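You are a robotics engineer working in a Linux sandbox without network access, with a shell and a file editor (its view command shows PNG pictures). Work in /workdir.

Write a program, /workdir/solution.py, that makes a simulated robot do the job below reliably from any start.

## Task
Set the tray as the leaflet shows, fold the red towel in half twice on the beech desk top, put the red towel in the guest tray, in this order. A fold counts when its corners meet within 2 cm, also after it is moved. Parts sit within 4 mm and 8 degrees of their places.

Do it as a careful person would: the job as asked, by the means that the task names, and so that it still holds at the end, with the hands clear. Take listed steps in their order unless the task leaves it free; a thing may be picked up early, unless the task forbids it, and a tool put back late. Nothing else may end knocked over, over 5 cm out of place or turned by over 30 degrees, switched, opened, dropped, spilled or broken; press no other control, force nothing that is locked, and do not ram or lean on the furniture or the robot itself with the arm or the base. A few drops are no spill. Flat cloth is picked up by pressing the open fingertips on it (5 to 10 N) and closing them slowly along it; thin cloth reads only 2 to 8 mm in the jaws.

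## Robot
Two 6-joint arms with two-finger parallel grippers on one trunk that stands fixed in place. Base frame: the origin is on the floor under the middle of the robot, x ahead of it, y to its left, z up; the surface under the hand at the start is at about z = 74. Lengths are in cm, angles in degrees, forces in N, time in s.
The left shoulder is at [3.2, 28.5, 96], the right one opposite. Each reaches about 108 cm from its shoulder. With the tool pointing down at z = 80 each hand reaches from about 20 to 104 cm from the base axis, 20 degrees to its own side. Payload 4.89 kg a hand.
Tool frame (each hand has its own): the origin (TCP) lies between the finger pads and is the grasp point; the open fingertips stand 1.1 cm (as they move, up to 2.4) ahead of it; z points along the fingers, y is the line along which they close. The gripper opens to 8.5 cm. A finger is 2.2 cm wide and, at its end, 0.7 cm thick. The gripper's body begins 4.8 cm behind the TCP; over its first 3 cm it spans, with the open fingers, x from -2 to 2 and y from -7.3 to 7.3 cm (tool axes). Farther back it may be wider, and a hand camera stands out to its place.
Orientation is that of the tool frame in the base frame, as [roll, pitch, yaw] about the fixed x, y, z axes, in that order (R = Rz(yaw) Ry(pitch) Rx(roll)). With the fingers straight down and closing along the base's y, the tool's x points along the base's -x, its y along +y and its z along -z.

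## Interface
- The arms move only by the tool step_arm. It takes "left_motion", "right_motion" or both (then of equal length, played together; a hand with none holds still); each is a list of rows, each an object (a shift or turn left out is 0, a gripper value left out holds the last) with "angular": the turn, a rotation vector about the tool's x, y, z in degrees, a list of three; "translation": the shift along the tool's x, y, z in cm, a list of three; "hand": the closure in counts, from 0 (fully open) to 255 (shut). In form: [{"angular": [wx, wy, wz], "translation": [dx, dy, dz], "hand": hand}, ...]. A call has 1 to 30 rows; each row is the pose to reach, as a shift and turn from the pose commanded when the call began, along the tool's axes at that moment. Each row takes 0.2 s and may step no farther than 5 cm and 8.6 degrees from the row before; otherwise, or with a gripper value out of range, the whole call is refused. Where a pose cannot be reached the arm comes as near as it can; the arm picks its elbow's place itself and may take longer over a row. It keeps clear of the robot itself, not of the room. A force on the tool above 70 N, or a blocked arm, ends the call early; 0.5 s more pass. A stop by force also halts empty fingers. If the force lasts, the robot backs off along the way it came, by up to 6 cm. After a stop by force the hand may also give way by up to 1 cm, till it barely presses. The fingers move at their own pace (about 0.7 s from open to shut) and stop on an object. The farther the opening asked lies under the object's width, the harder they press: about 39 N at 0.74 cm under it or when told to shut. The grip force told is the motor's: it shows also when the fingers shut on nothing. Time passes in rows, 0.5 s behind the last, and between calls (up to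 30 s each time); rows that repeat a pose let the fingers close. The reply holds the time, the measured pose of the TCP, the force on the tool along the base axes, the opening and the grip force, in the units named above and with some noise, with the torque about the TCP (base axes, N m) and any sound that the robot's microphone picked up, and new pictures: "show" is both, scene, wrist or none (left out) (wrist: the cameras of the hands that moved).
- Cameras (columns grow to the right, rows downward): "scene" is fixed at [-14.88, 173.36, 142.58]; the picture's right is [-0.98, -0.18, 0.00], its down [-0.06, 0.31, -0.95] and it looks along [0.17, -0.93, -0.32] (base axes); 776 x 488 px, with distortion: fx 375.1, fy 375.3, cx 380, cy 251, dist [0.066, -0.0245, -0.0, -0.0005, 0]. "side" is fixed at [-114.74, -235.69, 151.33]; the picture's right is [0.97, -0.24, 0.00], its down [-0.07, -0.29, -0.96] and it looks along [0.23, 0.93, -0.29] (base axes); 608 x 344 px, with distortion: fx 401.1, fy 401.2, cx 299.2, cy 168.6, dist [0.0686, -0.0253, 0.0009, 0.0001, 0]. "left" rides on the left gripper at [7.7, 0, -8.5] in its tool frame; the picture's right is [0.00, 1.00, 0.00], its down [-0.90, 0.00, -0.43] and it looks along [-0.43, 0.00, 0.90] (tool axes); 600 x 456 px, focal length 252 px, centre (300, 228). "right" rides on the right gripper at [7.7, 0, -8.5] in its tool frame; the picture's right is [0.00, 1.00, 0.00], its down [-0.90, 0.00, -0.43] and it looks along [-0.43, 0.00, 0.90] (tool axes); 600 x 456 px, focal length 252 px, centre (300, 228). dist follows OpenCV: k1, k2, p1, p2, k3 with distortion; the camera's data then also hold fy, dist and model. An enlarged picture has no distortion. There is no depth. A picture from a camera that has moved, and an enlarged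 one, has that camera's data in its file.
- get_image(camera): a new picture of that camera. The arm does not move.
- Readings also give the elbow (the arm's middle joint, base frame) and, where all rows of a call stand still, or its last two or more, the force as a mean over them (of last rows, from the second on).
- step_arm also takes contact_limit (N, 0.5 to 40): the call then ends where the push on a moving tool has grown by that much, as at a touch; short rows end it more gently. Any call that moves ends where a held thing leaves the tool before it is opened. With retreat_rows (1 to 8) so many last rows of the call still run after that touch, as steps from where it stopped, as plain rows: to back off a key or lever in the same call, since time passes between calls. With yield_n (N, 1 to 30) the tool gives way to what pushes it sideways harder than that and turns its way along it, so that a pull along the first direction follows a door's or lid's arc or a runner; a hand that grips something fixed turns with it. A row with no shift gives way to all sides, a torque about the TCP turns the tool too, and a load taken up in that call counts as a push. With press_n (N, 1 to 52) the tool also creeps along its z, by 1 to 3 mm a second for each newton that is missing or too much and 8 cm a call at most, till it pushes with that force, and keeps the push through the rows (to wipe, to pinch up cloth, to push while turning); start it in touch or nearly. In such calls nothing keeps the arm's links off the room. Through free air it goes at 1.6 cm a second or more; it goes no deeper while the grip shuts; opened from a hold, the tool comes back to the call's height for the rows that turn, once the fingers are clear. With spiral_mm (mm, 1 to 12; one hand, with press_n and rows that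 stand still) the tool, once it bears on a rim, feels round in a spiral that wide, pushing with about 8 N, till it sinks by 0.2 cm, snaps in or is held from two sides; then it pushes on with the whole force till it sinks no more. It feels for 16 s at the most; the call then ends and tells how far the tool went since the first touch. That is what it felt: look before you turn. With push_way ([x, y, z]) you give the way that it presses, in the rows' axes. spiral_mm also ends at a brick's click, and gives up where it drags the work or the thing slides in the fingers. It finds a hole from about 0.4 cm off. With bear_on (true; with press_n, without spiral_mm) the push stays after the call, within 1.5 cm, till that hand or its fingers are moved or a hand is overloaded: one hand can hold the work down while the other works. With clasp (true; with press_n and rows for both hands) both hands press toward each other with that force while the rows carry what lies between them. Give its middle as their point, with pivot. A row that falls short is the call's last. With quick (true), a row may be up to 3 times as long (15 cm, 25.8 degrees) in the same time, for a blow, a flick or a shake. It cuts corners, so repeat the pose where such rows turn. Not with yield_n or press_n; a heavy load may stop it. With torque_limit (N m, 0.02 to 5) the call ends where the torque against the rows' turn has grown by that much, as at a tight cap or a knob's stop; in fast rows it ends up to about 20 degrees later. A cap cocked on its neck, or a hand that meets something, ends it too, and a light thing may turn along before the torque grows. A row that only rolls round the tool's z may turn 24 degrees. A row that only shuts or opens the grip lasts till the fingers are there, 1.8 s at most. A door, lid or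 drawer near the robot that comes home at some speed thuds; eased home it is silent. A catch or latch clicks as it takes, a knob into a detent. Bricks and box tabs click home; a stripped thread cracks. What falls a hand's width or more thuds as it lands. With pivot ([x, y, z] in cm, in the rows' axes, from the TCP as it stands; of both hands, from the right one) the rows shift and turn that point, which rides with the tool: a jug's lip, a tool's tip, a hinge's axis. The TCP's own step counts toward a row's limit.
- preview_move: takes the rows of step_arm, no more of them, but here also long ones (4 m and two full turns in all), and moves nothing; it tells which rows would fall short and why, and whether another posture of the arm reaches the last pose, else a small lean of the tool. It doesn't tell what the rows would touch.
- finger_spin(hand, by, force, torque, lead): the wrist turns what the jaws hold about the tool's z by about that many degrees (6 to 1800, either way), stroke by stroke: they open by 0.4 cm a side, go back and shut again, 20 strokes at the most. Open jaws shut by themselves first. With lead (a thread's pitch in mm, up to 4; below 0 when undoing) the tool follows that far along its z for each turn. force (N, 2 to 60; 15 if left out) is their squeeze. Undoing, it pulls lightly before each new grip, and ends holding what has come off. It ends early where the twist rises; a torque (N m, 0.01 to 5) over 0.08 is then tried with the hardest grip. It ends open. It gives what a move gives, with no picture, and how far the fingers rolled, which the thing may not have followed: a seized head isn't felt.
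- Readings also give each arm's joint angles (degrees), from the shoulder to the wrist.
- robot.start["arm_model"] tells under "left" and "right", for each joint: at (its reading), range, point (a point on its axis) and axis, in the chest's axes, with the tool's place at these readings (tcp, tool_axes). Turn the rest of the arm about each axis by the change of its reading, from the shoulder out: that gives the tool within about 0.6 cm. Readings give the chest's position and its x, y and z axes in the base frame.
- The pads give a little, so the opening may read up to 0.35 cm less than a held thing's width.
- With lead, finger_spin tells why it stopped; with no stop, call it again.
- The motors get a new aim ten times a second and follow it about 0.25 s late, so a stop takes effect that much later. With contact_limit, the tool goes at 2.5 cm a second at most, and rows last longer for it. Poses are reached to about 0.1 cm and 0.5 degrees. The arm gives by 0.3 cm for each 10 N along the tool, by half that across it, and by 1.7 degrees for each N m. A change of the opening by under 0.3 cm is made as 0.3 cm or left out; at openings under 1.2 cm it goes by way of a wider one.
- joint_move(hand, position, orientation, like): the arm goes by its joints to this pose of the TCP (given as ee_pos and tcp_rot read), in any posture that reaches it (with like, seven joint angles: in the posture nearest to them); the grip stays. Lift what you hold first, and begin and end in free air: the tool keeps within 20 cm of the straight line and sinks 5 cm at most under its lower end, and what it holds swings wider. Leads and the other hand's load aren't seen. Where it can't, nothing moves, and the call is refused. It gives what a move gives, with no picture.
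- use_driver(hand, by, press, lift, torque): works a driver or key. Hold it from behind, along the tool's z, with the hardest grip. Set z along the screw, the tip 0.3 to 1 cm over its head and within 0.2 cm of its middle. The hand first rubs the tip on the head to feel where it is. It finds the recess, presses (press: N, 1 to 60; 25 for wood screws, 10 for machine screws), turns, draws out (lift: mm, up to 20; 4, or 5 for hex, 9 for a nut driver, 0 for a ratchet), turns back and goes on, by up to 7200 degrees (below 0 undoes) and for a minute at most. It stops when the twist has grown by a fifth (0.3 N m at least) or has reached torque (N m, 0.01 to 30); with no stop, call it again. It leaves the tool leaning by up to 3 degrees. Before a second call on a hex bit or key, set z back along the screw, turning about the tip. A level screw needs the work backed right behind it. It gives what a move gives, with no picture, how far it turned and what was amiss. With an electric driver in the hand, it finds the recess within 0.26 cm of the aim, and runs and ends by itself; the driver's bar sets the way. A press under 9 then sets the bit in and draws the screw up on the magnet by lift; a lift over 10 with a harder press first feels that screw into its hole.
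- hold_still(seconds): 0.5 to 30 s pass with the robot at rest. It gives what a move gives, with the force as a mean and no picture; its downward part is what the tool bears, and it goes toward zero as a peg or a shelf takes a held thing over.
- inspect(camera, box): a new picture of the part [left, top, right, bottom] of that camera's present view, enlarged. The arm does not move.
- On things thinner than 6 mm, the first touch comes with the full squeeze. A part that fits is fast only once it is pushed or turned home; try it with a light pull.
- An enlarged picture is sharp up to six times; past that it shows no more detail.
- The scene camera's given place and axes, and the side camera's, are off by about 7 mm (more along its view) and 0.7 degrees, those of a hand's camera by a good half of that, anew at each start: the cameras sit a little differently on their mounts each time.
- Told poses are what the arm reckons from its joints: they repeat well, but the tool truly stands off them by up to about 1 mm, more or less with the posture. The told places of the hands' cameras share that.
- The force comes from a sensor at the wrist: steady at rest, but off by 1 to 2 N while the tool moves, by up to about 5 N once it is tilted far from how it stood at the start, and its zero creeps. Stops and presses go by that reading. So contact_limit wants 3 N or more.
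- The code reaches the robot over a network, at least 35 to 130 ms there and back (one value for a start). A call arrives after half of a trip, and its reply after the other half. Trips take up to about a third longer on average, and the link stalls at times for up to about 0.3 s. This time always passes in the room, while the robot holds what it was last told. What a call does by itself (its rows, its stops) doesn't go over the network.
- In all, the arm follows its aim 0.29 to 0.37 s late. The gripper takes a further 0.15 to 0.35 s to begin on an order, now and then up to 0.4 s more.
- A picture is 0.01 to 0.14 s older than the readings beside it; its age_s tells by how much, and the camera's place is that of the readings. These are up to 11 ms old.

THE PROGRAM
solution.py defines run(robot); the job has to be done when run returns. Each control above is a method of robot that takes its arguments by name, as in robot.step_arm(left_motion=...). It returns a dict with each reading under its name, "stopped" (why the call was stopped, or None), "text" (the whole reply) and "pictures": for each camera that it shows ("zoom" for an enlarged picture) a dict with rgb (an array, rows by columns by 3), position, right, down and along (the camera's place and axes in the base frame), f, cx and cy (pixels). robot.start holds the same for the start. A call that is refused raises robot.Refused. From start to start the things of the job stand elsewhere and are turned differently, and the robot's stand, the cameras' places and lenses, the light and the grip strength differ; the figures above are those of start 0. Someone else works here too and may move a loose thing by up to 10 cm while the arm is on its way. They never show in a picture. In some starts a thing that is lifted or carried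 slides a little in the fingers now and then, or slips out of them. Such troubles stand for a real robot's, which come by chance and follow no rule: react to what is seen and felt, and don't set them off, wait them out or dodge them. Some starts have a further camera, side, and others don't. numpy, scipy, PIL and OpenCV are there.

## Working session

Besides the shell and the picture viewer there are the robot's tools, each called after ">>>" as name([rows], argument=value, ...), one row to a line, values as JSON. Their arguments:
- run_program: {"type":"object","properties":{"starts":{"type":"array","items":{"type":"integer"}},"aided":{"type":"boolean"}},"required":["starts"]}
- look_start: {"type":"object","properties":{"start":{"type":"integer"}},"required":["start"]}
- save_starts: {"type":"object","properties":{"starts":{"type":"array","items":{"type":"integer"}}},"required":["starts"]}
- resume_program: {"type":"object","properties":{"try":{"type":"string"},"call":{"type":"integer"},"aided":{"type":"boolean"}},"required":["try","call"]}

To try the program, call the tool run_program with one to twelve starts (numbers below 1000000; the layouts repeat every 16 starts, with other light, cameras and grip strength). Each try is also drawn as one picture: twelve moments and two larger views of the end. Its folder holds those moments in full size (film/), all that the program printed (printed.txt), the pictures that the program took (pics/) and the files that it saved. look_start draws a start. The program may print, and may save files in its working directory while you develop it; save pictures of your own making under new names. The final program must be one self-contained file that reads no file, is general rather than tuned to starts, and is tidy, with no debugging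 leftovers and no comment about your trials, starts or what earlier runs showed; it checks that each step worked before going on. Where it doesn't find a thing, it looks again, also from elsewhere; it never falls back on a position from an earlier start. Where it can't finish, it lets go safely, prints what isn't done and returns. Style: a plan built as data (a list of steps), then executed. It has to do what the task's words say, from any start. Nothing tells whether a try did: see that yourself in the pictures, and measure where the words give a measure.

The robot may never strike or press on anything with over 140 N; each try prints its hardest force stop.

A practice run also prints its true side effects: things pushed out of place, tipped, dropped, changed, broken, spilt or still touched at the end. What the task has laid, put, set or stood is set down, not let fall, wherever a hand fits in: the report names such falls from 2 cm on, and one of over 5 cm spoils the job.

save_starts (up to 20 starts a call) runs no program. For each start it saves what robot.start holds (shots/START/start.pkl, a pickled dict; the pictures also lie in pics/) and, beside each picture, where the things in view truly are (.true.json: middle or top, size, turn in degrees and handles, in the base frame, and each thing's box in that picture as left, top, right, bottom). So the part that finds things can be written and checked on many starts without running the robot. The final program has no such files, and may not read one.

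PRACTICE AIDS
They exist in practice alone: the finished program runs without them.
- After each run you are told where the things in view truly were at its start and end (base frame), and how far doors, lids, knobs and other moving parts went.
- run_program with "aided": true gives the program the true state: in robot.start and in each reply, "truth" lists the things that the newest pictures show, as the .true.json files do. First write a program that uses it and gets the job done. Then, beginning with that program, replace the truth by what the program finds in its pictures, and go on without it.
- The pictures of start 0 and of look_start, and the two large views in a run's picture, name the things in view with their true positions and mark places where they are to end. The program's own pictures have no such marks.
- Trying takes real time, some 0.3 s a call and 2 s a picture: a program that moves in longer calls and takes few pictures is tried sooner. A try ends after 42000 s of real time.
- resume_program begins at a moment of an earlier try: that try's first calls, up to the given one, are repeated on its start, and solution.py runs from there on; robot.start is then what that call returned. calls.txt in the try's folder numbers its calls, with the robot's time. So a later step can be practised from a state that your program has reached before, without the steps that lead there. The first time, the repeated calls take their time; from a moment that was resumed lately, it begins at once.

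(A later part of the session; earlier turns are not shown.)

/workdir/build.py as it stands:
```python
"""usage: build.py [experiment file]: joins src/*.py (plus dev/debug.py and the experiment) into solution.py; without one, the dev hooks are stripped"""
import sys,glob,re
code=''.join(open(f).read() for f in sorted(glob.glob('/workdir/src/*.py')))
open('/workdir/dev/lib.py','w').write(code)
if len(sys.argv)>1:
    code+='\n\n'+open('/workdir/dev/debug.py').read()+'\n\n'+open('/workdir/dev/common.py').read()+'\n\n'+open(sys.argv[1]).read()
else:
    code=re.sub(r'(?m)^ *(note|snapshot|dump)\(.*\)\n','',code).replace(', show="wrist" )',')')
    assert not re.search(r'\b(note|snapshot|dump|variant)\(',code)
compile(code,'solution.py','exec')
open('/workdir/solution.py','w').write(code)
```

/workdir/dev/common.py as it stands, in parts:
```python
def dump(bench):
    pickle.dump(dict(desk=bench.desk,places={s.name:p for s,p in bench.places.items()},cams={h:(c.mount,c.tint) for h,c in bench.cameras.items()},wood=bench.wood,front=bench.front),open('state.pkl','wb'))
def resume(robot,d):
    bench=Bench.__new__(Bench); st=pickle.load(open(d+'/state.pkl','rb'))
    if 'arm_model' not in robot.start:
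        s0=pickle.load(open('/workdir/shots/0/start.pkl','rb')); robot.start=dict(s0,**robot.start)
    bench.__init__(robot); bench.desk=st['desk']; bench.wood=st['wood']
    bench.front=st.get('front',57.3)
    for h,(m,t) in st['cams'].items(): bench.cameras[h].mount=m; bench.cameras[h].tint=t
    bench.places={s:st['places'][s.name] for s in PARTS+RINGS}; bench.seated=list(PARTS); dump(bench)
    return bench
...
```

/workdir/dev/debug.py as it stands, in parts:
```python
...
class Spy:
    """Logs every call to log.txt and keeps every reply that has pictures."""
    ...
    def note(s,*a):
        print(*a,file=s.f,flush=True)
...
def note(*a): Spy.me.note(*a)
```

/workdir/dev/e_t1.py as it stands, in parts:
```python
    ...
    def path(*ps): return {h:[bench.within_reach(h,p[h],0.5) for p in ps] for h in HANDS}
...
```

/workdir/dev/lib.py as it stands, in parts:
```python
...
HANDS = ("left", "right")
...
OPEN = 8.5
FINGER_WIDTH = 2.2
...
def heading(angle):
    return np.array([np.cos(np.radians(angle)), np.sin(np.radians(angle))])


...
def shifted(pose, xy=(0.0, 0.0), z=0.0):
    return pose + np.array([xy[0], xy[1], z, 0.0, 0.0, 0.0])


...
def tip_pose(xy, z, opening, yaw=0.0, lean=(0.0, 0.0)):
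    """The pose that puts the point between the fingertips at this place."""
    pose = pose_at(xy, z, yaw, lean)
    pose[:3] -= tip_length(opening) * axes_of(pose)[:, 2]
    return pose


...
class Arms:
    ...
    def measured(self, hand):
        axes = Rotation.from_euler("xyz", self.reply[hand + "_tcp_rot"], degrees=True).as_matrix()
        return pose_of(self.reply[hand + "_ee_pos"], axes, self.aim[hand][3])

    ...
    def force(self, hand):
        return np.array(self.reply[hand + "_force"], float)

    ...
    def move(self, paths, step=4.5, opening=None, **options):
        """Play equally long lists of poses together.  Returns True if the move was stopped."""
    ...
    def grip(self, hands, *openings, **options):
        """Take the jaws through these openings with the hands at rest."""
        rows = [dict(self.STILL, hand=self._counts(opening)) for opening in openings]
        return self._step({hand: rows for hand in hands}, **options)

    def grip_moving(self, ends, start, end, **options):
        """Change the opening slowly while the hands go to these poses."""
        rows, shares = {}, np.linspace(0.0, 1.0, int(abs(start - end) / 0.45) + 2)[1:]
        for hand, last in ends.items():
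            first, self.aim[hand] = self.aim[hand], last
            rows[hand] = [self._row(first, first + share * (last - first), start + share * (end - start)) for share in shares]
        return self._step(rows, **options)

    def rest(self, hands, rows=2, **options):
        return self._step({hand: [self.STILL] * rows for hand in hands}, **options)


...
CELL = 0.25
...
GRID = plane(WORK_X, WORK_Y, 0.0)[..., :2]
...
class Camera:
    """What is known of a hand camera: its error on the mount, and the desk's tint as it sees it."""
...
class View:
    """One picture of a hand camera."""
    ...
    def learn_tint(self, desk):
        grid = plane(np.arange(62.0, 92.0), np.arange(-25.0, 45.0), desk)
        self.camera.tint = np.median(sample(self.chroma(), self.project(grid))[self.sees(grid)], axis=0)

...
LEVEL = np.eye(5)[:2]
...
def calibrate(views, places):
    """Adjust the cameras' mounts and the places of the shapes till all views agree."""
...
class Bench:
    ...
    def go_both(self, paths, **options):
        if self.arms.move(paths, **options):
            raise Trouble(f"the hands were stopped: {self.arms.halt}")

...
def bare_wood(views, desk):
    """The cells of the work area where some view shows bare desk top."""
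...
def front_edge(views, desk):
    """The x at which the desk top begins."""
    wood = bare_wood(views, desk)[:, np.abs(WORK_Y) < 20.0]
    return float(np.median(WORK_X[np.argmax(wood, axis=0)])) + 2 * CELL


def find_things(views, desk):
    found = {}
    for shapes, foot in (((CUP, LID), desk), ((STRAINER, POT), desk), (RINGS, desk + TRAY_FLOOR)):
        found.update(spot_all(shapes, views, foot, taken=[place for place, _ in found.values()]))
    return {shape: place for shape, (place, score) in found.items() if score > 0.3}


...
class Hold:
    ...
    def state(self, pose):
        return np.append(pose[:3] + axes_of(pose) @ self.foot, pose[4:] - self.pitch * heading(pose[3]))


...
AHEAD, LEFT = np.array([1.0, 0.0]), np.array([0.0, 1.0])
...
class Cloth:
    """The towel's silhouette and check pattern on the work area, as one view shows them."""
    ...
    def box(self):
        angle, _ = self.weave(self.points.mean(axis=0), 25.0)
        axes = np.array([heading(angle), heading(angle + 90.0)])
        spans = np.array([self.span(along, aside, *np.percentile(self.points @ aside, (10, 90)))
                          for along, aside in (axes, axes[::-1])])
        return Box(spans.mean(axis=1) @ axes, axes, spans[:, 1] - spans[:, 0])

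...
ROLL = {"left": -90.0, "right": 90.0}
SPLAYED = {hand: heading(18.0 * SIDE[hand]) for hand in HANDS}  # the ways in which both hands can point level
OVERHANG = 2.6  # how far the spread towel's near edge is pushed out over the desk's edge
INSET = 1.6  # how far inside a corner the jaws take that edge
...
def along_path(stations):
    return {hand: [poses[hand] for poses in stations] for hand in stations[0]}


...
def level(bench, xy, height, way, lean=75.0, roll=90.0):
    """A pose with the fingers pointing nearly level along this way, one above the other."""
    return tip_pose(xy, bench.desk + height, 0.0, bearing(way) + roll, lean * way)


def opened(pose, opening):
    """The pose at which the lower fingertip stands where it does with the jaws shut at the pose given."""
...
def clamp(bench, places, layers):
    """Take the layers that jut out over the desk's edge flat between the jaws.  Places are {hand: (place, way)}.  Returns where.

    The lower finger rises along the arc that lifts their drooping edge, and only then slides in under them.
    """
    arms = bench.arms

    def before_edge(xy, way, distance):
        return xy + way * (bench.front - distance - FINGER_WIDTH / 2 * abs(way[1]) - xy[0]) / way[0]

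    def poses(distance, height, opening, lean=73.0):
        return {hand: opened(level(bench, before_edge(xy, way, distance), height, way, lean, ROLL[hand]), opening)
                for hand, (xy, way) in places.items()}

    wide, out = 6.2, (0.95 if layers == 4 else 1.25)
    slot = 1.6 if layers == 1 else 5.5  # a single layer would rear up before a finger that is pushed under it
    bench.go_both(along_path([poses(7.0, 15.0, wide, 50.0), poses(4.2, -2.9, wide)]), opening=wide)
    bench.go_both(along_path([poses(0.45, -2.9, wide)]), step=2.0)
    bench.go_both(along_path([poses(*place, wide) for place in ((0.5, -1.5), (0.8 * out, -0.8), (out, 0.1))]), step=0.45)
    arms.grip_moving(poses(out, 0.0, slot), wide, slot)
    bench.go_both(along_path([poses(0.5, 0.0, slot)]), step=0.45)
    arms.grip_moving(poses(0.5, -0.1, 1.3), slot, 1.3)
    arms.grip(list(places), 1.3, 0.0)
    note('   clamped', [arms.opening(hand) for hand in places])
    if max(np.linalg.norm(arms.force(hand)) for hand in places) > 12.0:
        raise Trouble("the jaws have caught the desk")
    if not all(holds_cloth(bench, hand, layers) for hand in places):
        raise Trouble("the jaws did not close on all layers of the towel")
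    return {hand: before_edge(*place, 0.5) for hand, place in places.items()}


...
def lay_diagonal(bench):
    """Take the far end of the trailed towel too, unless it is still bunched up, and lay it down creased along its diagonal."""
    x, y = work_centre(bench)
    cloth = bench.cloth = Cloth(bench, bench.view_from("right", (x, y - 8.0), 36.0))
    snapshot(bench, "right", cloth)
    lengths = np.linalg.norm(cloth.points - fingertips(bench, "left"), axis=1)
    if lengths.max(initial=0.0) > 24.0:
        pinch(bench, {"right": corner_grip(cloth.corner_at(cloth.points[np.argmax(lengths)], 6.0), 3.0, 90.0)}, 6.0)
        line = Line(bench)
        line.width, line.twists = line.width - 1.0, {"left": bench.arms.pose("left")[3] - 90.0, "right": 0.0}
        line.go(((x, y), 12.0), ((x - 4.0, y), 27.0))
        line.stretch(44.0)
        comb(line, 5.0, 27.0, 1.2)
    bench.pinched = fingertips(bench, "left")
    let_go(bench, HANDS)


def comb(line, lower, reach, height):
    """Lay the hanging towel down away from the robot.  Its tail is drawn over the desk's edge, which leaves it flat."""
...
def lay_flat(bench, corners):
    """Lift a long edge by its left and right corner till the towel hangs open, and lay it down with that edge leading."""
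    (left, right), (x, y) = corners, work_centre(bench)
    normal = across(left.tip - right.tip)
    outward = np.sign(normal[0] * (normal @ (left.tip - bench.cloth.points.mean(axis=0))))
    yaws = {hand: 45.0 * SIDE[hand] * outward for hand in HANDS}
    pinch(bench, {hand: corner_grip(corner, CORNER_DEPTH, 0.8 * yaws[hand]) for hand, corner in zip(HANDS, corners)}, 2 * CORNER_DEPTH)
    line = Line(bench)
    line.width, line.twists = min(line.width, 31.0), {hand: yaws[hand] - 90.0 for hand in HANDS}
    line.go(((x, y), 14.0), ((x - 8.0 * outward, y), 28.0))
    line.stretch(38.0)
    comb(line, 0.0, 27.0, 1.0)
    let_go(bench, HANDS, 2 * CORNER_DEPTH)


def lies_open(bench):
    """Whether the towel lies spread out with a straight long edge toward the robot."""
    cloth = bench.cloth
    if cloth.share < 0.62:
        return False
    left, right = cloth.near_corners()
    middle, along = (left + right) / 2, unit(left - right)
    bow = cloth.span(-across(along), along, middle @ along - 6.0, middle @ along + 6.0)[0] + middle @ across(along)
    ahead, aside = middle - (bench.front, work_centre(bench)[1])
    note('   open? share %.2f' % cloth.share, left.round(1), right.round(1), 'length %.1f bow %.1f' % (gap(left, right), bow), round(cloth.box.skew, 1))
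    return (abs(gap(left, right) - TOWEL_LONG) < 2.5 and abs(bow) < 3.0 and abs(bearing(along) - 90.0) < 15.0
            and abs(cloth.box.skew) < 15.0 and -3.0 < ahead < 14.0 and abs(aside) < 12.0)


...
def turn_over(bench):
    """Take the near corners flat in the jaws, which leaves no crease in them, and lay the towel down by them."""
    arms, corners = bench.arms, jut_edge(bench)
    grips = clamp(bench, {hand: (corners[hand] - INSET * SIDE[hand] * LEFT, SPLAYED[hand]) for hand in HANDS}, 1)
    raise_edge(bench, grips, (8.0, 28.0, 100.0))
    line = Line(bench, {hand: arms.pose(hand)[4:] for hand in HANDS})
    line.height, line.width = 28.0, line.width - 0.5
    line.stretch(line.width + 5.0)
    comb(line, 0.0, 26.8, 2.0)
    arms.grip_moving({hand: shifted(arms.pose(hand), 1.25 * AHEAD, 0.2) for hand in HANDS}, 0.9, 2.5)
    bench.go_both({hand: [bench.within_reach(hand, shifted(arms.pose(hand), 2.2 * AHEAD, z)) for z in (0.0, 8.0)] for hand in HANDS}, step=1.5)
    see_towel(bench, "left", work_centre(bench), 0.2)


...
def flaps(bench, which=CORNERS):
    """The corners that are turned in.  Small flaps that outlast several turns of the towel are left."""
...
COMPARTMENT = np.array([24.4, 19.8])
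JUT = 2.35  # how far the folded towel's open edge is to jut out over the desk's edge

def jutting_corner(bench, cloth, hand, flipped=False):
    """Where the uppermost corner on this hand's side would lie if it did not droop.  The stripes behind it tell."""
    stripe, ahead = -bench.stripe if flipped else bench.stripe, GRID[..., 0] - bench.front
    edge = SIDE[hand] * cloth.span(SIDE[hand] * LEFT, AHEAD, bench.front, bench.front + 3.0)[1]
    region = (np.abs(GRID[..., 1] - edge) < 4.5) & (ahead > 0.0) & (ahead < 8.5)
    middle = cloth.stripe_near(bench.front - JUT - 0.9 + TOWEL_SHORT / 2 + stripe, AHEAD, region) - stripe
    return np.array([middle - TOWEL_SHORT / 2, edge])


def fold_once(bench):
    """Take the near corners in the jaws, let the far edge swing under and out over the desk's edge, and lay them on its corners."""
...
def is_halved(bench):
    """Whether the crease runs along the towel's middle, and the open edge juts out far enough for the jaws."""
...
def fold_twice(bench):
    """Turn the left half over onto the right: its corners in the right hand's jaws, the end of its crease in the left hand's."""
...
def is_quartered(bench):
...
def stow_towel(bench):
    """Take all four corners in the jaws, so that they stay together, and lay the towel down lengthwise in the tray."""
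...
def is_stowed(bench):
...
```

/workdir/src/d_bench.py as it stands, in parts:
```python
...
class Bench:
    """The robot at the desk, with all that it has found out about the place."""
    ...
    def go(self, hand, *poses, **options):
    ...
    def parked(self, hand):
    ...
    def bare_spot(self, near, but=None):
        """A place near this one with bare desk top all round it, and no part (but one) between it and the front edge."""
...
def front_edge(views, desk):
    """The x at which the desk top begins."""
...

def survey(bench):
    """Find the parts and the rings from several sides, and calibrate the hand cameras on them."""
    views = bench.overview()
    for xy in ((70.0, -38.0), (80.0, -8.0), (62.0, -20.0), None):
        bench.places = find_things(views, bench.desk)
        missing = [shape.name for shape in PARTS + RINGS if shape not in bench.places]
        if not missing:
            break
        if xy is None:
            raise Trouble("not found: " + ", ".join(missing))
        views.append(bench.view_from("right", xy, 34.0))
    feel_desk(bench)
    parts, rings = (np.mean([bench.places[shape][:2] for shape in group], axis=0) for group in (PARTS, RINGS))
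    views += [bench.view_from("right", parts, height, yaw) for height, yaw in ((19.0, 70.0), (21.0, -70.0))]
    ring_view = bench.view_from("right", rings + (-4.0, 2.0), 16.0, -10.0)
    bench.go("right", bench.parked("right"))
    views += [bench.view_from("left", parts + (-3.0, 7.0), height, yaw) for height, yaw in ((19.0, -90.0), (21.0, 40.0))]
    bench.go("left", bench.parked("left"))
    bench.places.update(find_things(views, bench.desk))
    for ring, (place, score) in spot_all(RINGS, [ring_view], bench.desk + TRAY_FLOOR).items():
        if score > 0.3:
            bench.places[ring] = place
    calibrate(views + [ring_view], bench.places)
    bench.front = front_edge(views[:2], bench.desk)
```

```bash
cd /workdir && python - <<'E'
import re
p='src/d_bench.py'; s=open(p).read()
s=s.replace('''def survey(bench):''','''def feel_edge(bench):
    """Touch the desk's front edge with the side of the fingers.  The pictures tell its place too roughly to work close to it."""
    arms, y = bench.arms, bench.bare_spot((bench.front, 5.0))[1]
    before, beyond = (tip_pose((bench.front - out, y), bench.desk - 1.2, 2.0) for out in (2.4, 0.0))
    bench.go("left", shifted(before, z=16.0), before, opening=2.0)
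    if arms.move({"left": [beyond]}, step=0.15, contact_limit=4.0):
        arms.rest(["left"])
        note('   edge seen %.2f felt %.2f' % (bench.front, arms.measured("left")[0] + FINGER_WIDTH / 2), arms.force("left"))
        bench.front = arms.measured("left")[0] + FINGER_WIDTH / 2
    bench.go("left", before, shifted(before, z=16.0), bench.parked("left"), opening=OPEN)


def survey(bench):''')
s=s.replace('''    bench.front = front_edge(views[:2], bench.desk)
''','''    bench.front = front_edge(views[:2], bench.desk)
    feel_edge(bench)
''')
open(p,'w').write(s)
E
cat > dev/e_edge.py <<'E'
def run(robot):
    bench=Bench(Spy(robot)); survey(bench); arms=bench.arms
    true=57.3 if bench.front<60 else 62.3
    note('TRUE',true,'desk %.2f'%bench.desk)
    for hand,way,y in (('left',SPLAYED['left'],28.0),('right',SPLAYED['right'],-8.0),('right',AHEAD,28.0),('right',heading(20.0),-8.0)):
        def p(d,h,lean=73.0):
            xy=np.array([true,y]); xy=xy+way*(-d-FINGER_WIDTH/2*abs(way[1]))/way[0]
            return opened(level(bench,xy,h,way,lean,ROLL[hand]),6.2)
        bench.go(hand,p(7.0,15.0,50.0),p(4.2,-1.2),opening=6.2); bench.go(hand,p(1.0,-1.2),step=2.0)
        arms.move({hand:[p(-0.6,-1.2)]},step=0.1,contact_limit=4.0); arms.rest([hand])
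        note('   LEVEL',hand,y,'touch at distance %.2f'%(p(0,-1.2)[0]-arms.measured(hand)[0]),arms.force(hand))
        bench.go(hand,p(4.2,-1.2),p(7.0,15.0,50.0),bench.parked(hand))
E
python build.py dev/e_edge.py
```

```text
(no output)
```

>>> run_program(starts=[215,209,213,6,207,210], aided=true)

```text
start 215: the program ran to its end; ended at 108 s after 36 calls; force stops 0; side effects: none; picture: runs/076_start215/film.png
truly, at the start (base frame, cm): clay cup middle [77.9, -9.0, 77.6], turned 172.0 degrees; tea strainer middle [74.5, 1.7, 76.4], turned -169.0 degrees; clay lid middle [67.6, -20.4, 75.5], turned 95.0 degrees; sugar pot middle [86.2, -10.3, 76.8], turned 37.0 degrees; red towel middle [77.7, 31.7, 75.9], its own corners [[68.5, 29.3, 74.4], [75.3, 21.2, 74.1], [89.0, 43.5, 74.1], [72.0, 47.5, 74.1]], 37% lying open; beech desk top top [87.8, -1.0, 74.0], turned -90.0 degrees; guest tray top [74.0, -35.5, 74.5], turned -90.0 degrees; guest tray middle [79.6, -35.5, 75.0], turned -90.0 degrees
truly, at the end (base frame, cm): clay cup middle [77.9, -9.0, 77.6], turned 172.0 degrees; tea strainer middle [74.5, 1.7, 76.4], turned -169.0 degrees; clay lid middle [67.6, -20.4, 75.5], turned 95.0 degrees; sugar pot middle [86.2, -10.3, 76.8], turned 37.0 degrees; red towel middle [77.7, 31.7, 75.9], its own corners [[68.5, 29.3, 74.4], [75.3, 21.2, 74.1], [89.0, 43.5, 74.1], [72.0, 47.5, 74.1]], 37% lying open; beech desk top top [87.8, -1.0, 74.0], turned -90.0 degrees; guest tray top [74.0, -35.5, 74.5], turned -90.0 degrees; guest tray middle [79.6, -35.5, 75.0], turned -90.0 degrees

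start 209: the program ran to its end; ended at 109 s after 36 calls; force stops 0; side effects: none; picture: runs/076_start209/film.png
truly, at the start (base frame, cm): clay cup middle [71.5, -27.1, 77.6], turned 155.0 degrees; tea strainer middle [82.7, -26.6, 76.4], turned -173.0 degrees; clay lid middle [64.7, -17.9, 75.5], turned 22.0 degrees; sugar pot middle [87.7, -17.8, 76.8], turned -62.0 degrees; red towel middle [80.9, 11.9, 75.8], its own corners [[72.4, 11.2, 75.2], [78.4, 2.6, 74.1], [93.9, 21.8, 74.1], [77.5, 28.7, 74.1]], 42% lying open; beech desk top top [87.8, -11.0, 74.0], turned -90.0 degrees; guest tray top [74.0, -45.5, 74.5], turned -90.0 degrees; guest tray middle [79.6, -45.5, 75.0], turned -90.0 degrees
truly, at the end (base frame, cm): clay cup middle [71.5, -27.1, 77.6], turned 155.0 degrees; tea strainer middle [82.7, -26.6, 76.4], turned -173.0 degrees; clay lid middle [64.7, -17.9, 75.5], turned 22.0 degrees; sugar pot middle [87.7, -17.8, 76.8], turned -62.0 degrees; red towel middle [80.9, 11.9, 75.8], its own corners [[72.4, 11.2, 75.2], [78.4, 2.6, 74.1], [93.9, 21.8, 74.1], [77.5, 28.7, 74.1]], 42% lying open; beech desk top top [87.8, -11.0, 74.0], turned -90.0 degrees; guest tray top [74.0, -45.5, 74.5], turned -90.0 degrees; guest tray middle [79.6, -45.5, 75.0], turned -90.0 degrees

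start 213: the program ran to its end; ended at 110 s after 36 calls; force stops 0; side effects: none; picture: runs/076_start213/film.png
truly, at the start (base frame, cm): clay cup middle [84.5, -23.9, 77.6], turned -34.0 degrees; tea strainer middle [74.6, -9.5, 76.4], turned -85.0 degrees; clay lid middle [71.9, -18.8, 75.5], turned 94.0 degrees; sugar pot middle [83.0, -13.6, 76.8], turned 22.0 degrees; red towel middle [81.9, 25.1, 75.9], its own corners [[73.5, 22.8, 74.1], [80.5, 15.5, 74.1], [90.8, 37.2, 74.1], [75.0, 34.7, 75.5]], 31% lying open; beech desk top top [87.8, -6.0, 74.0], turned -90.0 degrees; guest tray top [74.0, -40.5, 74.5], turned -90.0 degrees; guest tray middle [79.6, -40.5, 75.0], turned -90.0 degrees
truly, at the end (base frame, cm): clay cup middle [84.5, -23.9, 77.6], turned -34.0 degrees; tea strainer middle [74.6, -9.5, 76.4], turned -85.0 degrees; clay lid middle [71.9, -18.8, 75.5], turned 94.0 degrees; sugar pot middle [83.0, -13.6, 76.8], turned 22.0 degrees; red towel middle [81.9, 25.1, 75.9], its own corners [[73.5, 22.8, 74.1], [80.5, 15.5, 74.1], [90.8, 37.2, 74.1], [75.0, 34.7, 75.5]], 31% lying open; beech desk top top [87.8, -6.0, 74.0], turned -90.0 degrees; guest tray top [74.0, -40.5, 74.5], turned -90.0 degrees; guest tray middle [79.6, -40.5, 75.0], turned -90.0 degrees

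start 6: the program ran to its end; ended at 110 s after 36 calls; force stops 0; side effects: none; picture: runs/076_start6/film.png
truly, at the start (base frame, cm): clay cup middle [89.5, -15.3, 77.6], turned 175.0 degrees; tea strainer middle [89.2, -4.9, 76.4], turned 32.0 degrees; clay lid middle [69.2, -18.0, 75.5], turned -125.0 degrees; sugar pot middle [79.1, -23.5, 76.8], turned -153.0 degrees; red towel middle [81.5, 23.8, 75.7], its own corners [[74.1, 16.4, 74.1], [84.9, 15.6, 74.1], [86.3, 40.3, 74.1], [69.9, 29.3, 74.1]], 37% lying open; beech desk top top [92.8, -6.0, 74.0], turned -90.0 degrees; guest tray top [79.0, -40.5, 74.5], turned -90.0 degrees; guest tray middle [84.6, -40.5, 75.0], turned -90.0 degrees
truly, at the end (base frame, cm): clay cup middle [89.5, -15.3, 77.6], turned 175.0 degrees; tea strainer middle [89.2, -4.9, 76.4], turned 32.0 degrees; clay lid middle [69.2, -18.0, 75.5], turned -125.0 degrees; sugar pot middle [79.1, -23.5, 76.8], turned -153.0 degrees; red towel middle [81.5, 23.8, 75.7], its own corners [[74.1, 16.4, 74.1], [84.9, 15.6, 74.1], [86.3, 40.3, 74.1], [69.9, 29.3, 74.1]], 37% lying open; beech desk top top [92.8, -6.0, 74.0], turned -90.0 degrees; guest tray top [79.0, -40.5, 74.5], turned -90.0 degrees; guest tray middle [84.6, -40.5, 75.0], turned -90.0 degrees

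start 207: the program ran to its end; ended at 107 s after 36 calls; force stops 0; side effects: none; picture: runs/076_start207/film.png
truly, at the start (base frame, cm): clay cup middle [91.0, -3.0, 77.6], turned -171.0 degrees; tea strainer middle [77.9, -11.0, 76.4], turned -62.0 degrees; clay lid middle [81.6, 0.2, 75.5], turned 166.0 degrees; sugar pot middle [86.2, -14.9, 76.8], turned 110.0 degrees; red towel middle [87.2, 31.9, 75.6], its own corners [[81.0, 31.4, 74.8], [84.6, 22.3, 74.1], [100.3, 44.0, 74.1], [87.1, 48.8, 74.1]], 37% lying open; beech desk top top [92.8, 4.0, 74.0], turned -90.0 degrees; guest tray top [79.0, -30.5, 74.5], turned -90.0 degrees; guest tray middle [84.6, -30.5, 75.0], turned -90.0 degrees
truly, at the end (base frame, cm): clay cup middle [91.0, -3.0, 77.6], turned -171.0 degrees; tea strainer middle [77.9, -11.0, 76.4], turned -62.0 degrees; clay lid middle [81.6, 0.2, 75.5], turned 166.0 degrees; sugar pot middle [86.2, -14.9, 76.8], turned 110.0 degrees; red towel middle [87.2, 31.9, 75.6], its own corners [[81.0, 31.4, 74.8], [84.6, 22.3, 74.1], [100.3, 44.0, 74.1], [87.1, 48.8, 74.1]], 37% lying open; beech desk top top [92.8, 4.0, 74.0], turned -90.0 degrees; guest tray top [79.0, -30.5, 74.5], turned -90.0 degrees; guest tray middle [84.6, -30.5, 75.0], turned -90.0 degrees

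start 210: the program ran to its end; ended at 110 s after 36 calls; force stops 0; side effects: none; picture: runs/076_start210/film.png
truly, at the start (base frame, cm): clay cup middle [92.0, -15.7, 77.6], turned 84.0 degrees; tea strainer middle [73.7, -0.6, 76.4], turned 70.0 degrees; clay lid middle [74.0, -18.0, 75.5], turned 50.0 degrees; sugar pot middle [88.1, -7.7, 76.8], turned 123.0 degrees; red towel middle [75.7, 28.5, 75.7], its own corners [[67.7, 24.5, 74.1], [75.7, 18.7, 74.1], [79.2, 41.4, 74.1], [66.3, 33.5, 74.1]], 32% lying open; beech desk top top [87.8, -1.0, 74.0], turned -90.0 degrees; guest tray top [74.0, -35.5, 74.5], turned -90.0 degrees; guest tray middle [79.6, -35.5, 75.0], turned -90.0 degrees
truly, at the end (base frame, cm): clay cup middle [92.0, -15.7, 77.6], turned 84.0 degrees; tea strainer middle [73.7, -0.6, 76.4], turned 70.0 degrees; clay lid middle [74.0, -18.0, 75.5], turned 50.0 degrees; sugar pot middle [88.1, -7.7, 76.8], turned 123.0 degrees; red towel middle [75.7, 28.5, 75.7], its own corners [[67.7, 24.5, 74.1], [75.7, 18.7, 74.1], [79.2, 41.4, 74.1], [66.3, 33.5, 74.1]], 32% lying open; beech desk top top [87.8, -1.0, 74.0], turned -90.0 degrees; guest tray top [74.0, -35.5, 74.5], turned -90.0 degrees; guest tray middle [79.6, -35.5, 75.0], turned -90.0 degrees
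```

```bash
cd /workdir; for d in runs/076_*; do echo $d; grep -E "edge seen|TRUE|LEVEL" $d/log.txt; done; grep -B4 -A2 "edge seen" runs/076_start215/log.txt | cut -c1-220
```

```text
runs/076_start207
   edge seen 62.25 felt 61.77 [-0.1  0.6 -0.2]
TRUE 62.3 desk 73.95
   LEVEL left 28.0 touch at distance 0.34 [ 0.2 -1.3 -2.5]
   LEVEL right -8.0 touch at distance 0.39 [-2.7 -2.4 -1.3]
   LEVEL right 28.0 touch at distance 0.32 [-3.8 -2.5 -3.1]
   LEVEL right -8.0 touch at distance 0.41 [-4.7 -2.1 -3. ]
runs/076_start209
   edge seen 57.25 felt 56.77 [-0.7  0.7  0.6]
TRUE 57.3 desk 73.98
   LEVEL left 28.0 touch at distance 0.42 [-3.3  1.9 -1.6]
   LEVEL right -8.0 touch at distance 0.38 [-0.4  0.   0.5]
   LEVEL right 28.0 touch at distance 0.38 [-0.7 -1.   0.2]
   LEVEL right -8.0 touch at distance 0.37 [-0.3 -0.6  0.1]
runs/076_start210
   edge seen 57.25 felt 56.78 [-0.2 -0.3  0.5]
TRUE 57.3 desk 73.98
   LEVEL left 28.0 touch at distance 0.43 [-0.7 -0.8  2.7]
   LEVEL right -8.0 touch at distance 0.38 [-1.9 -0.8  1.8]
   LEVEL right 28.0 touch at distance 0.40 [-2.  -1.   2.1]
   LEVEL right -8.0 touch at distance 0.40 [-2.8 -1.   1.8]
runs/076_start213
   edge seen 57.25 felt 56.80 [-1.2  0.4 -0.3]
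TRUE 57.3 desk 73.95
   LEVEL left 28.0 touch at distance 0.37 [-3.8 -2.9  1.4]
   LEVEL right -8.0 touch at distance 0.39 [-2.7  1.5  1.6]
   LEVEL right 28.0 touch at distance 0.34 [-1.9  1.9  2.2]
   LEVEL right -8.0 touch at distance 0.37 [-1.4  1.4  2.5]
runs/076_start215
   edge seen 57.50 felt 56.83 [-1.  -0.1 -0.5]
TRUE 57.3 desk 73.98
   LEVEL left 28.0 touch at distance 0.35 [-2.8 -1.5 -0.4]
   LEVEL right -8.0 touch at distance 0.38 [-0.1  1.3 -1.1]
   LEVEL right 28.0 touch at distance 0.37 [-0.4  1.2 -1.3]
   LEVEL right -8.0 touch at distance 0.36 [ 0.4  0.8 -1.4]
runs/076_start6
   edge seen 62.25 felt 61.79 [-0.6 -0.2 -0.6]
TRUE 62.3 desk 74.05
   LEVEL left 28.0 touch at distance 0.39 [ 1.1 -1.6 -0.1]
   LEVEL right -8.0 touch at distance 0.39 [ 1.3 -1.2  0.4]
   LEVEL right 28.0 touch at distance 0.45 [ 1.2 -1.   0.4]
   LEVEL right -8.0 touch at distance 0.38 [ 0.7 -0.9 -0.5]
#12 32s step_arm t=35.5 | l12 [61.97, 42.08, 101.95] [-179.6, 0.3, 179.9] F[-0.4, -1.0, -0.3] o8.53 g0 
#13 51s step_arm t=43.9 | l14 [55.07, 4.97, 75.16] [180.0, -0.1, -179.9] F[0.2, -0.4, 0.2] o2.04 g0 
#14 53s step_arm t=46.0 | l17 [55.73, 5.01, 75.13] [180.0, -0.1, 180.0] F[-1.3, -0.3, -0.4] o2.04 g0 contact_limit=4.0 STOP stopped in row 8 (left hand): the force on the tool changed by as much
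#15 54s step_arm t=47.1 | l2 [55.73, 5.01, 75.13] [180.0, -0.1, 180.0] F[-1.0, -0.1, -0.5] o2.04 g0 
   edge seen 57.50 felt 56.83 [-1.  -0.1 -0.5]
#16 56s step_arm t=50.6 | l14 [61.98, 41.97, 102.04] [-179.8, 0.2, 180.0] F[0.1, -0.8, 0.2] o8.53 g0 
TRUE 57.3 desk 73.98
```

```bash
cd /workdir && python - <<'E'
import json,glob
f=sorted(glob.glob('shots/0/*scene*.true.json')+glob.glob('shots/0/pics/*scene*.true.json'))[0]
t=json.load(open(f)); t=t.get('things',t) if isinstance(t,dict) else t
for x in t:
    if 'desk' in x['name']: print(x)
E
grep -n "front" src/*.py | cut -c1-210
```

```text
{'name': 'beech desk top', 'top': [87.8, -6.0, 74.0], 'size': [119.0, 61.0], 'yaw': -90.0}
src/d_bench.py:16:        self.front = None
src/d_bench.py:70:        """A place near this one with bare desk top all round it, and no part (but one) between it and the front edge."""
src/d_bench.py:88:def front_edge(views, desk):
src/d_bench.py:113:    """Touch the desk's front edge with the side of the fingers.  The pictures tell its place too roughly to work close to it."""
src/d_bench.py:114:    arms, y = bench.arms, bench.bare_spot((bench.front, 5.0))[1]
src/d_bench.py:115:    before, beyond = (tip_pose((bench.front - out, y), bench.desk - 1.2, 2.0) for out in (2.4, 0.0))
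src/d_bench.py:119:        note('   edge seen %.2f felt %.2f' % (bench.front, arms.measured("left")[0] + FINGER_WIDTH / 2), arms.force("left"))
src/d_bench.py:120:        bench.front = arms.measured("left")[0] + FINGER_WIDTH / 2
src/d_bench.py:147:    bench.front = front_edge(views[:2], bench.desk)
src/e_tray.py:118:    xy, shoulder = bench.bare_spot((bench.front + 15.0, -3.0), part), arms.links["right"]["shoulder"][:2]
src/e_tray.py:121:    yaw = outward + (twist if abs(twist) < (100.0 if belt[0] > bench.front + 22.0 else 165.0) else wrap(twist + 180.0))
src/f_cloth.py:56:        cloth = red | pale & self.seen & ndimage.binary_dilation(red, disc(1.0)) & (GRID[..., 0] > bench.front)
src/g_towel.py:20:    return np.array([bench.front + 17.0, max(bench.places[BIG_RING][1] + 41.0, 6.0)])
src/g_towel.py:164:        return xy + way * (bench.front - distance - FINGER_WIDTH / 2 * abs(way[1]) - xy[0]) / way[0]
src/g_towel.py:238:    things = GRID[~ndimage.binary_closing(free, disc(1.0), border_value=1) & (GRID[..., 0] > bench.front + 3.0)]
src/g_towel.py:244:        reach = min(bench.arms.spare_reach(hand, tip_pose(xy, bench.desk, 0.0, yaw)), xy[0] - bench.front - 1.0)
src/g_towel.py:255:    depth = ndimage.distance_transform_edt(bench.cloth.mask & (GRID[..., 0] > bench.front)) * CELL
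src/g_towel.py:295:    (_, y), front = work_centre(line.bench), line.bench.front
src/g_towel.py:296:    line.go(((front - 5.0, y), 28.0))
src/g_towel.py:297:    line.go(((front - 3.0, y), 22.5 - lower), ((front + 12.0, y), 10.0 - lower / 2), ((front + reach, y), height))
src/g_towel.py:323:    ahead, aside = middle - (bench.front, work_centre(bench)[1])
src/g_towel.py:354:    ends = {hand: np.array([bench.front - OVERHANG, work_centre(bench)[1] + SIDE[hand] * half]) for hand in HANDS}
src/g_towel.py:450:    stripe, ahead = -bench.stripe if flipped else bench.stripe, GRID[..., 0] - bench.front
src/g_towel.py:451:    edge = SIDE[hand] * cloth.span(SIDE[hand] * LEFT, AHEAD, bench.front, bench.front + 3.0)[1]
src/g_towel.py:453:    middle = cloth.stripe_near(bench.front - JUT - 0.9 + TOWEL_SHORT / 2 + stripe, AHEAD, region) - stripe
src/g_towel.py:467:    ends = {hand: np.array([bench.front - JUT, max(work_centre(bench)[1], 10.5) + SIDE[hand] * half]) for hand in HANDS}
src/g_towel.py:522:        note('   half', hand, 'top %.2f jut %.2f' % (crease - x, bench.front - x))
src/g_towel.py:523:        if abs(crease - x - HALVED[0]) > 0.9 or bench.front - x < 1.2:
src/g_towel.py:609:    stack = np.array([bench.front - 0.9, bench.cloth.near_corners()[1][1] + 1.8])
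```

```bash
cd /workdir
python - <<'E'
def sub(p,*pairs):
    s=open(p).read()
    for a,b in pairs:
        assert s.count(a)==1,(a,s.count(a))
        s=s.replace(a,b)
    open(p,'w').write(s)
sub('src/d_bench.py',
 (" + 2 * CELL\n","\n"),
 ("for out in (2.4, 0.0))","for out in (2.2, 0.0))"),
 ("        arms.rest([\"left\"])\n        note('   edge","        note('   edge"))
sub('src/e_tray.py',("bench.front + 15.0","bench.front + 15.5"),("bench.front + 22.0","bench.front + 22.5"))
sub('src/f_cloth.py',("(GRID[..., 0] > bench.front)","(GRID[..., 0] > bench.front + 0.5)"))
sub('src/g_towel.py',
 ("bench.front + 17.0","bench.front + 17.5"),
 ("(GRID[..., 0] > bench.front + 3.0)","(GRID[..., 0] > bench.front + 3.5)"),
 ("xy[0] - bench.front - 1.0)","xy[0] - bench.front - 1.5)"),
 ("((front - 5.0, y), 28.0)","((front - 4.5, y), 28.0)"),
 ("((front - 3.0, y), 22.5 - lower), ((front + 12.0, y)","((front - 2.5, y), 22.5 - lower), ((front + 12.5, y)"),
 ("comb(line, 5.0, 27.0, 1.2)","comb(line, 5.0, 27.5, 1.2)"),
 ("comb(line, 0.0, 27.0, 1.0)","comb(line, 0.0, 27.5, 1.0)"),
 ("comb(line, 0.0, 26.8, 2.0)","comb(line, 0.0, 27.3, 2.0)"),
 ("-3.0 < ahead < 14.0","-2.5 < ahead < 14.5"),
 ("OVERHANG = 2.6 ","OVERHANG = 2.15 "),
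 ("JUT = 2.35 ","JUT = 1.9 "),
 ("AHEAD, bench.front, bench.front + 3.0)[1]","AHEAD, bench.front + 0.5, bench.front + 3.5)[1]"),
 ("(ahead > 0.0) & (ahead < 8.5)","(ahead > 0.5) & (ahead < 9.0)"),
 ("bench.front - x < 1.2","bench.front - x < 0.75"),
 ("bench.front - 0.9, bench","bench.front - 0.45, bench"),
 ('''    The lower finger rises along the arc that lifts their drooping edge, and only then slides in under them.
''','''    The lower finger rises along the arc that lifts their drooping edge, and only then slides in under them.  That is done
    beside the corner; the half shut jaws then run along the edge to it, which irons out a tip that curls up or down.
'''),
 ('''    def poses(distance, height, opening, lean=73.0):
        return {hand: opened(level(bench, before_edge(xy, way, distance), height, way, lean, ROLL[hand]), opening)
                for hand, (xy, way) in places.items()}

    wide, out = 6.2, (0.95 if layers == 4 else 1.25)
    slot = 1.6 if layers == 1 else 5.5  # a single layer would rear up before a finger that is pushed under it
    bench.go_both(along_path([poses(7.0, 15.0, wide, 50.0), poses(4.2, -2.9, wide)]), opening=wide)
    bench.go_both(along_path([poses(0.45, -2.9, wide)]), step=2.0)
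    bench.go_both(along_path([poses(*place, wide) for place in ((0.5, -1.5), (0.8 * out, -0.8), (out, 0.1))]), step=0.45)
    arms.grip_moving(poses(out, 0.0, slot), wide, slot)
    bench.go_both(along_path([poses(0.5, 0.0, slot)]), step=0.45)
    arms.grip_moving(poses(0.5, -0.1, 1.3), slot, 1.3)
    arms.grip(list(places), 1.3, 0.0)
''','''    def poses(distance, height, opening, lean=73.0, beside=2.6):
        inward = {hand: np.sign(bench.cloth.box.centre[1] - xy[1]) * LEFT for hand, (xy, _) in places.items()}
        return {hand: opened(level(bench, before_edge(xy + beside * inward[hand], way, distance), height, way, lean, ROLL[hand]), opening)
                for hand, (xy, way) in places.items()}

    wide, out, narrow = 6.2, (0.5 if layers == 4 else 0.8), 0.7 + 0.15 * layers
    slot = 1.6 if layers == 1 else 5.5  # a single layer would rear up before a finger that is pushed under it
    bench.go_both(along_path([poses(6.5, 15.0, wide, 50.0), poses(3.8, -2.9, wide)]), opening=wide)
    bench.go_both(along_path([poses(0.3, -2.9, wide)]), step=2.0)
    bench.go_both(along_path([poses(*place, wide) for place in ((0.2, -2.1), (0.05, -1.5), (0.7 * out, -0.8), (out, 0.1))]), step=0.45)
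    arms.grip_moving(poses(out, 0.0, slot), wide, slot)
    bench.go_both(along_path([poses(0.05, 0.0, slot)]), step=0.45)
    arms.grip_moving(poses(0.05, -0.1, narrow), slot, narrow)
    bench.go_both(along_path([poses(0.05, -0.1, narrow, beside=0.0)]), step=0.5)
    arms.grip(list(places), 0.0, 0.0)
'''),
 ("return {hand: before_edge(*place, 0.5) for","return {hand: before_edge(*place, 0.05) for"))
sub('dev/common.py',("bench.front=st.get('front',57.3)","bench.front=56.8 if st.get('front',57.3)<60 else 61.8"))
E
cat > dev/mkstate.py <<'E'
"""mkstate.py RUN_start..: state.pkl for an unaided try, from its survey pictures"""
import sys,glob,json,os,cv2,pickle,numpy as np
sys.path.insert(0,'/workdir/dev')
import lib; from lib import *
for d in sys.argv[1:]:
    d='/workdir/runs/'+d; cams={h:Camera() for h in HANDS}; views=[]
    for f in sorted(glob.glob(d+'/pics/0[01]*.png')):
        n,h=os.path.basename(f)[:-4].split('_')
        if h not in HANDS or not 1<=int(n)<=15: continue
        c=json.load(open(f[:-4]+'.json')); c['rgb']=cv2.imread(f)[...,::-1]; views.append(View(c,cams[h],8.5))
    for v in views[:2]: v.learn_tint(74.0)
    places=find_things(views,74.0); calibrate(views,places)
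    st=dict(desk=74.0,places={s.name:p for s,p in places.items()},cams={h:(c.mount,c.tint) for h,c in cams.items()},wood=bare_wood(views[:2],74.0),front=front_edge(views[:2],74.0))
    print(d,len(views),st['front'],{k:v.round(1) for k,v in st['places'].items()},[c.mount.round(2) for c in cams.values()])
    pickle.dump(st,open(d+'/state.pkl','wb'))
E
python build.py dev/e_all.py && python dev/mkstate.py 075_start209 075_start213; sed -n '186,197p' runs/075_start209/calls.txt; sed -n '244,256p' runs/075_start213/calls.txt; grep -n "front\|57.3" dev/mock.py | head
```

```text
/workdir/runs/075_start209 7 56.75 {'clay cup': array([ 71.6, -27.2,  74. ]), 'clay lid': array([ 64.7, -18. ,  74. ]), 'tea strainer': array([ 82.8, -26.7,  74. ]), 'sugar pot': array([ 87.8, -17.9,  74. ]), 'large ring': array([ 92.1, -50.1,  74.5]), 'small ring': array([ 92.1, -40.6,  74.5])} [array([ 0.04,  0.43,  0.22, -0.09,  0.01, -0.39]), array([-0.16,  0.02,  0.27,  0.16, -0.03,  0.01])]
/workdir/runs/075_start213 7 56.75 {'clay cup': array([ 84.6, -24. ,  74. ]), 'clay lid': array([ 71.9, -19. ,  74. ]), 'tea strainer': array([74.6, -9.6, 74. ]), 'sugar pot': array([ 83.1, -13.7,  74. ]), 'large ring': array([ 92.1, -45.1,  74.5]), 'small ring': array([ 92.1, -35.6,  74.5])} [array([-0.01, -0.32, -0.21,  0.23,  0.18, -0.21]), array([-0.13,  0.25,  0.25, -0.31,  0.29,  0.2 ])]
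186 493.8 s step_arm
187 497.4 s step_arm
188 500.9 s step_arm
189 502.7 s step_arm
190 504.6 s step_arm
191 506.6 s step_arm
192 509.5 s step_arm
193 513.5 s step_arm
194 518.7 s step_arm
195 520.3 s step_arm
196 522.6 s step_arm
197 524.5 s step_arm
244 703.7 s step_arm
245 706.6 s step_arm
246 710.6 s step_arm
247 715.6 s step_arm
248 717.0 s step_arm
249 719.3 s step_arm
250 721.1 s step_arm
251 722.5 s step_arm
252 725.2 s step_arm
253 727.4 s step_arm
254 731.5 s step_arm
255 735.7 s step_arm
256 740.0 s step_arm
88:rob=Robot(); spy=S.Spy(rob); b=S.Bench(spy); rob.arms=b.arms; b.overview(); b.front=FRONT
```

```bash
cd /workdir && cat > dev/e_c.py <<'E'
import json
T={'075_start209':(520.3,'188_left'),'075_start213':(731.5,'246_left')}
def jut_edge(bench): pass
def run(robot):
    d=min(T,key=lambda d:abs(T[d][0]-robot.start['t'])); robot=Spy(robot); bench=resume(robot,'/workdir/runs/'+d)
    f='/workdir/runs/%s/pics/%s'%(d,T[d][1]); c=json.load(open(f+'.json')); c['rgb']=cv2.imread(f+'.png')[...,::-1]
    bench.cloth=Cloth(bench,View(c,bench.cameras['left'],8.5),0.2)
    note('STEP fold it in half'); fold_once(bench); is_halved(bench); flaps(bench)
    note('STEP fold it in half again'); fold_twice(bench); is_quartered(bench)
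    note('STEP lay it in the tray'); stow_towel(bench); is_stowed(bench)
E
python build.py dev/e_all.py && python dev/mock.py 56.8 -45 1 2>&1 | tail -15; python build.py dev/e_c.py
```

```text
spread the towel out True 78
smooth its corners True 124
fold it in half True 174
fold it in half again True 218
  !! right [57.9 -0.7 95.1] 141 [51.  1.] 37.3 stage quart
  !! right [58.3 -0.  97.5] 143 [49. -2.] 35.0 stage quart
  !! right [58.6  0.6 99.8] 145 [47. -5.] 32.5 stage quart
  !! right [ 59.7  -1.2 100.1] 142 [45. -7.] 32.1 stage quart
lay it in the tray True 256
[-1.  1.] [-0.47  0.47 -0.74]
[-1. -1.] [-0.47 -0.47 -0.74]
[ 1. -1.] [ 0.47 -0.47 -0.74]
[1. 1.] [ 0.47  0.47 -0.74]
```

>>> resume_program(try="075_start209", call=195, aided=true)

```text
start 209: the program crashed; ended at 528 s after 3 calls; force stops 0; side effects: none; picture: runs/077_start209/film.png
truly, at the start (base frame, cm): clay cup middle [71.5, -27.1, 77.6], turned 155.0 degrees; tea strainer middle [82.7, -26.6, 76.4], turned -173.0 degrees; clay lid middle [64.7, -17.9, 75.5], turned 22.0 degrees; sugar pot middle [87.7, -17.8, 76.8], turned -62.0 degrees; red towel middle [80.9, 11.9, 75.8], its own corners [[72.4, 11.2, 75.2], [78.4, 2.6, 74.1], [93.9, 21.8, 74.1], [77.5, 28.7, 74.1]], 42% lying open; beech desk top top [87.8, -11.0, 74.0], turned -90.0 degrees; guest tray top [74.0, -45.5, 74.5], turned -90.0 degrees; guest tray middle [79.6, -45.5, 75.0], turned -90.0 degrees
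truly, at the end (base frame, cm): clay cup middle [92.1, -50.0, 78.1], turned 155.0 degrees; tea strainer middle [92.1, -50.1, 80.1], turned -169.0 degrees; clay lid middle [92.2, -50.1, 83.4], turned 21.0 degrees; sugar pot middle [92.2, -40.6, 77.3], turned -56.0 degrees; red towel middle [61.7, -0.5, 74.6], its own corners [[55.6, -9.1, 72.7], [57.2, -7.7, 74.3], [55.8, -9.6, 74.6], [55.5, -10.1, 74.7]], 26% lying open; beech desk top top [87.8, -11.0, 74.0], turned -90.0 degrees; guest tray top [74.0, -45.5, 74.5], turned -90.0 degrees; guest tray middle [79.6, -45.5, 75.0], turned -90.0 degrees
Traceback (most recent call last):
  File "solution.py", line 1927, in run
    note('STEP fold it in half'); fold_once(bench); is_halved(bench); flaps(bench)
                                  ~~~~~~~~~^^^^^^^
  File "solution.py", line 1614, in fold_once
    grips = clamp(bench, {hand: (corners[hand] - 1.9 * SIDE[hand] * LEFT, SPLAYED[hand]) for hand in HANDS}, 1)
  File "solution.py", line 1320, in clamp
    bench.go_both(along_path([poses(6.5, 15.0, wide, 50.0), poses(3.8, -2.9, wide)]), opening=wide)
    ~~~~~~~~~~~~~^^^^^^^^^^^^^^^^^^^^^^^^^^^^^^^^^^^^^^^^^^^^^^^^^^^^^^^^^^^^^^^^^^^^^^^^^^^^^^^^^^
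  File "solution.py", line 568, in go_both
    raise Trouble(f"the hands were stopped: {self.arms.halt}")
<run_path>.Trouble: the hands were stopped: stopped in row 10 (left hand): the arm was blocked (arm near the other arm); the commanded pose is now the measured one
```

>>> resume_program(try="075_start213", call=254, aided=true)

```text
start 213: the program crashed; ended at 739 s after 3 calls; force stops 0; side effects: none; picture: runs/078_start213/film.png
truly, at the start (base frame, cm): clay cup middle [84.5, -23.9, 77.6], turned -34.0 degrees; tea strainer middle [74.6, -9.5, 76.4], turned -85.0 degrees; clay lid middle [71.9, -18.8, 75.5], turned 94.0 degrees; sugar pot middle [83.0, -13.6, 76.8], turned 22.0 degrees; red towel middle [81.9, 25.1, 75.9], its own corners [[73.5, 22.8, 74.1], [80.5, 15.5, 74.1], [90.8, 37.2, 74.1], [75.0, 34.7, 75.5]], 31% lying open; beech desk top top [87.8, -6.0, 74.0], turned -90.0 degrees; guest tray top [74.0, -40.5, 74.5], turned -90.0 degrees; guest tray middle [79.6, -40.5, 75.0], turned -90.0 degrees
truly, at the end (base frame, cm): clay cup middle [92.1, -45.0, 78.1], turned -24.0 degrees; tea strainer middle [92.1, -45.1, 80.1], turned -79.0 degrees; clay lid middle [92.2, -45.1, 83.4], turned 94.0 degrees; sugar pot middle [92.1, -35.6, 77.3], turned 26.0 degrees; red towel middle [64.7, -16.6, 75.1], its own corners [[57.4, -23.7, 74.3], [59.0, -24.1, 74.9], [60.9, -25.3, 75.6], [62.1, -22.6, 74.9]], 22% lying open; beech desk top top [87.8, -6.0, 74.0], turned -90.0 degrees; guest tray top [74.0, -40.5, 74.5], turned -90.0 degrees; guest tray middle [79.6, -40.5, 75.0], turned -90.0 degrees
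Traceback (most recent call last):
  File "solution.py", line 1927, in run
    note('STEP fold it in half'); fold_once(bench); is_halved(bench); flaps(bench)
                                  ~~~~~~~~~^^^^^^^
  File "solution.py", line 1614, in fold_once
    grips = clamp(bench, {hand: (corners[hand] - 1.9 * SIDE[hand] * LEFT, SPLAYED[hand]) for hand in HANDS}, 1)
  File "solution.py", line 1320, in clamp
    bench.go_both(along_path([poses(6.5, 15.0, wide, 50.0), poses(3.8, -2.9, wide)]), opening=wide)
    ~~~~~~~~~~~~~^^^^^^^^^^^^^^^^^^^^^^^^^^^^^^^^^^^^^^^^^^^^^^^^^^^^^^^^^^^^^^^^^^^^^^^^^^^^^^^^^^
  File "solution.py", line 568, in go_both
    raise Trouble(f"the hands were stopped: {self.arms.halt}")
<run_path>.Trouble: the hands were stopped: stopped in row 10 (left hand): the arm was blocked (arm near the other arm); the commanded pose is now the measured one
```

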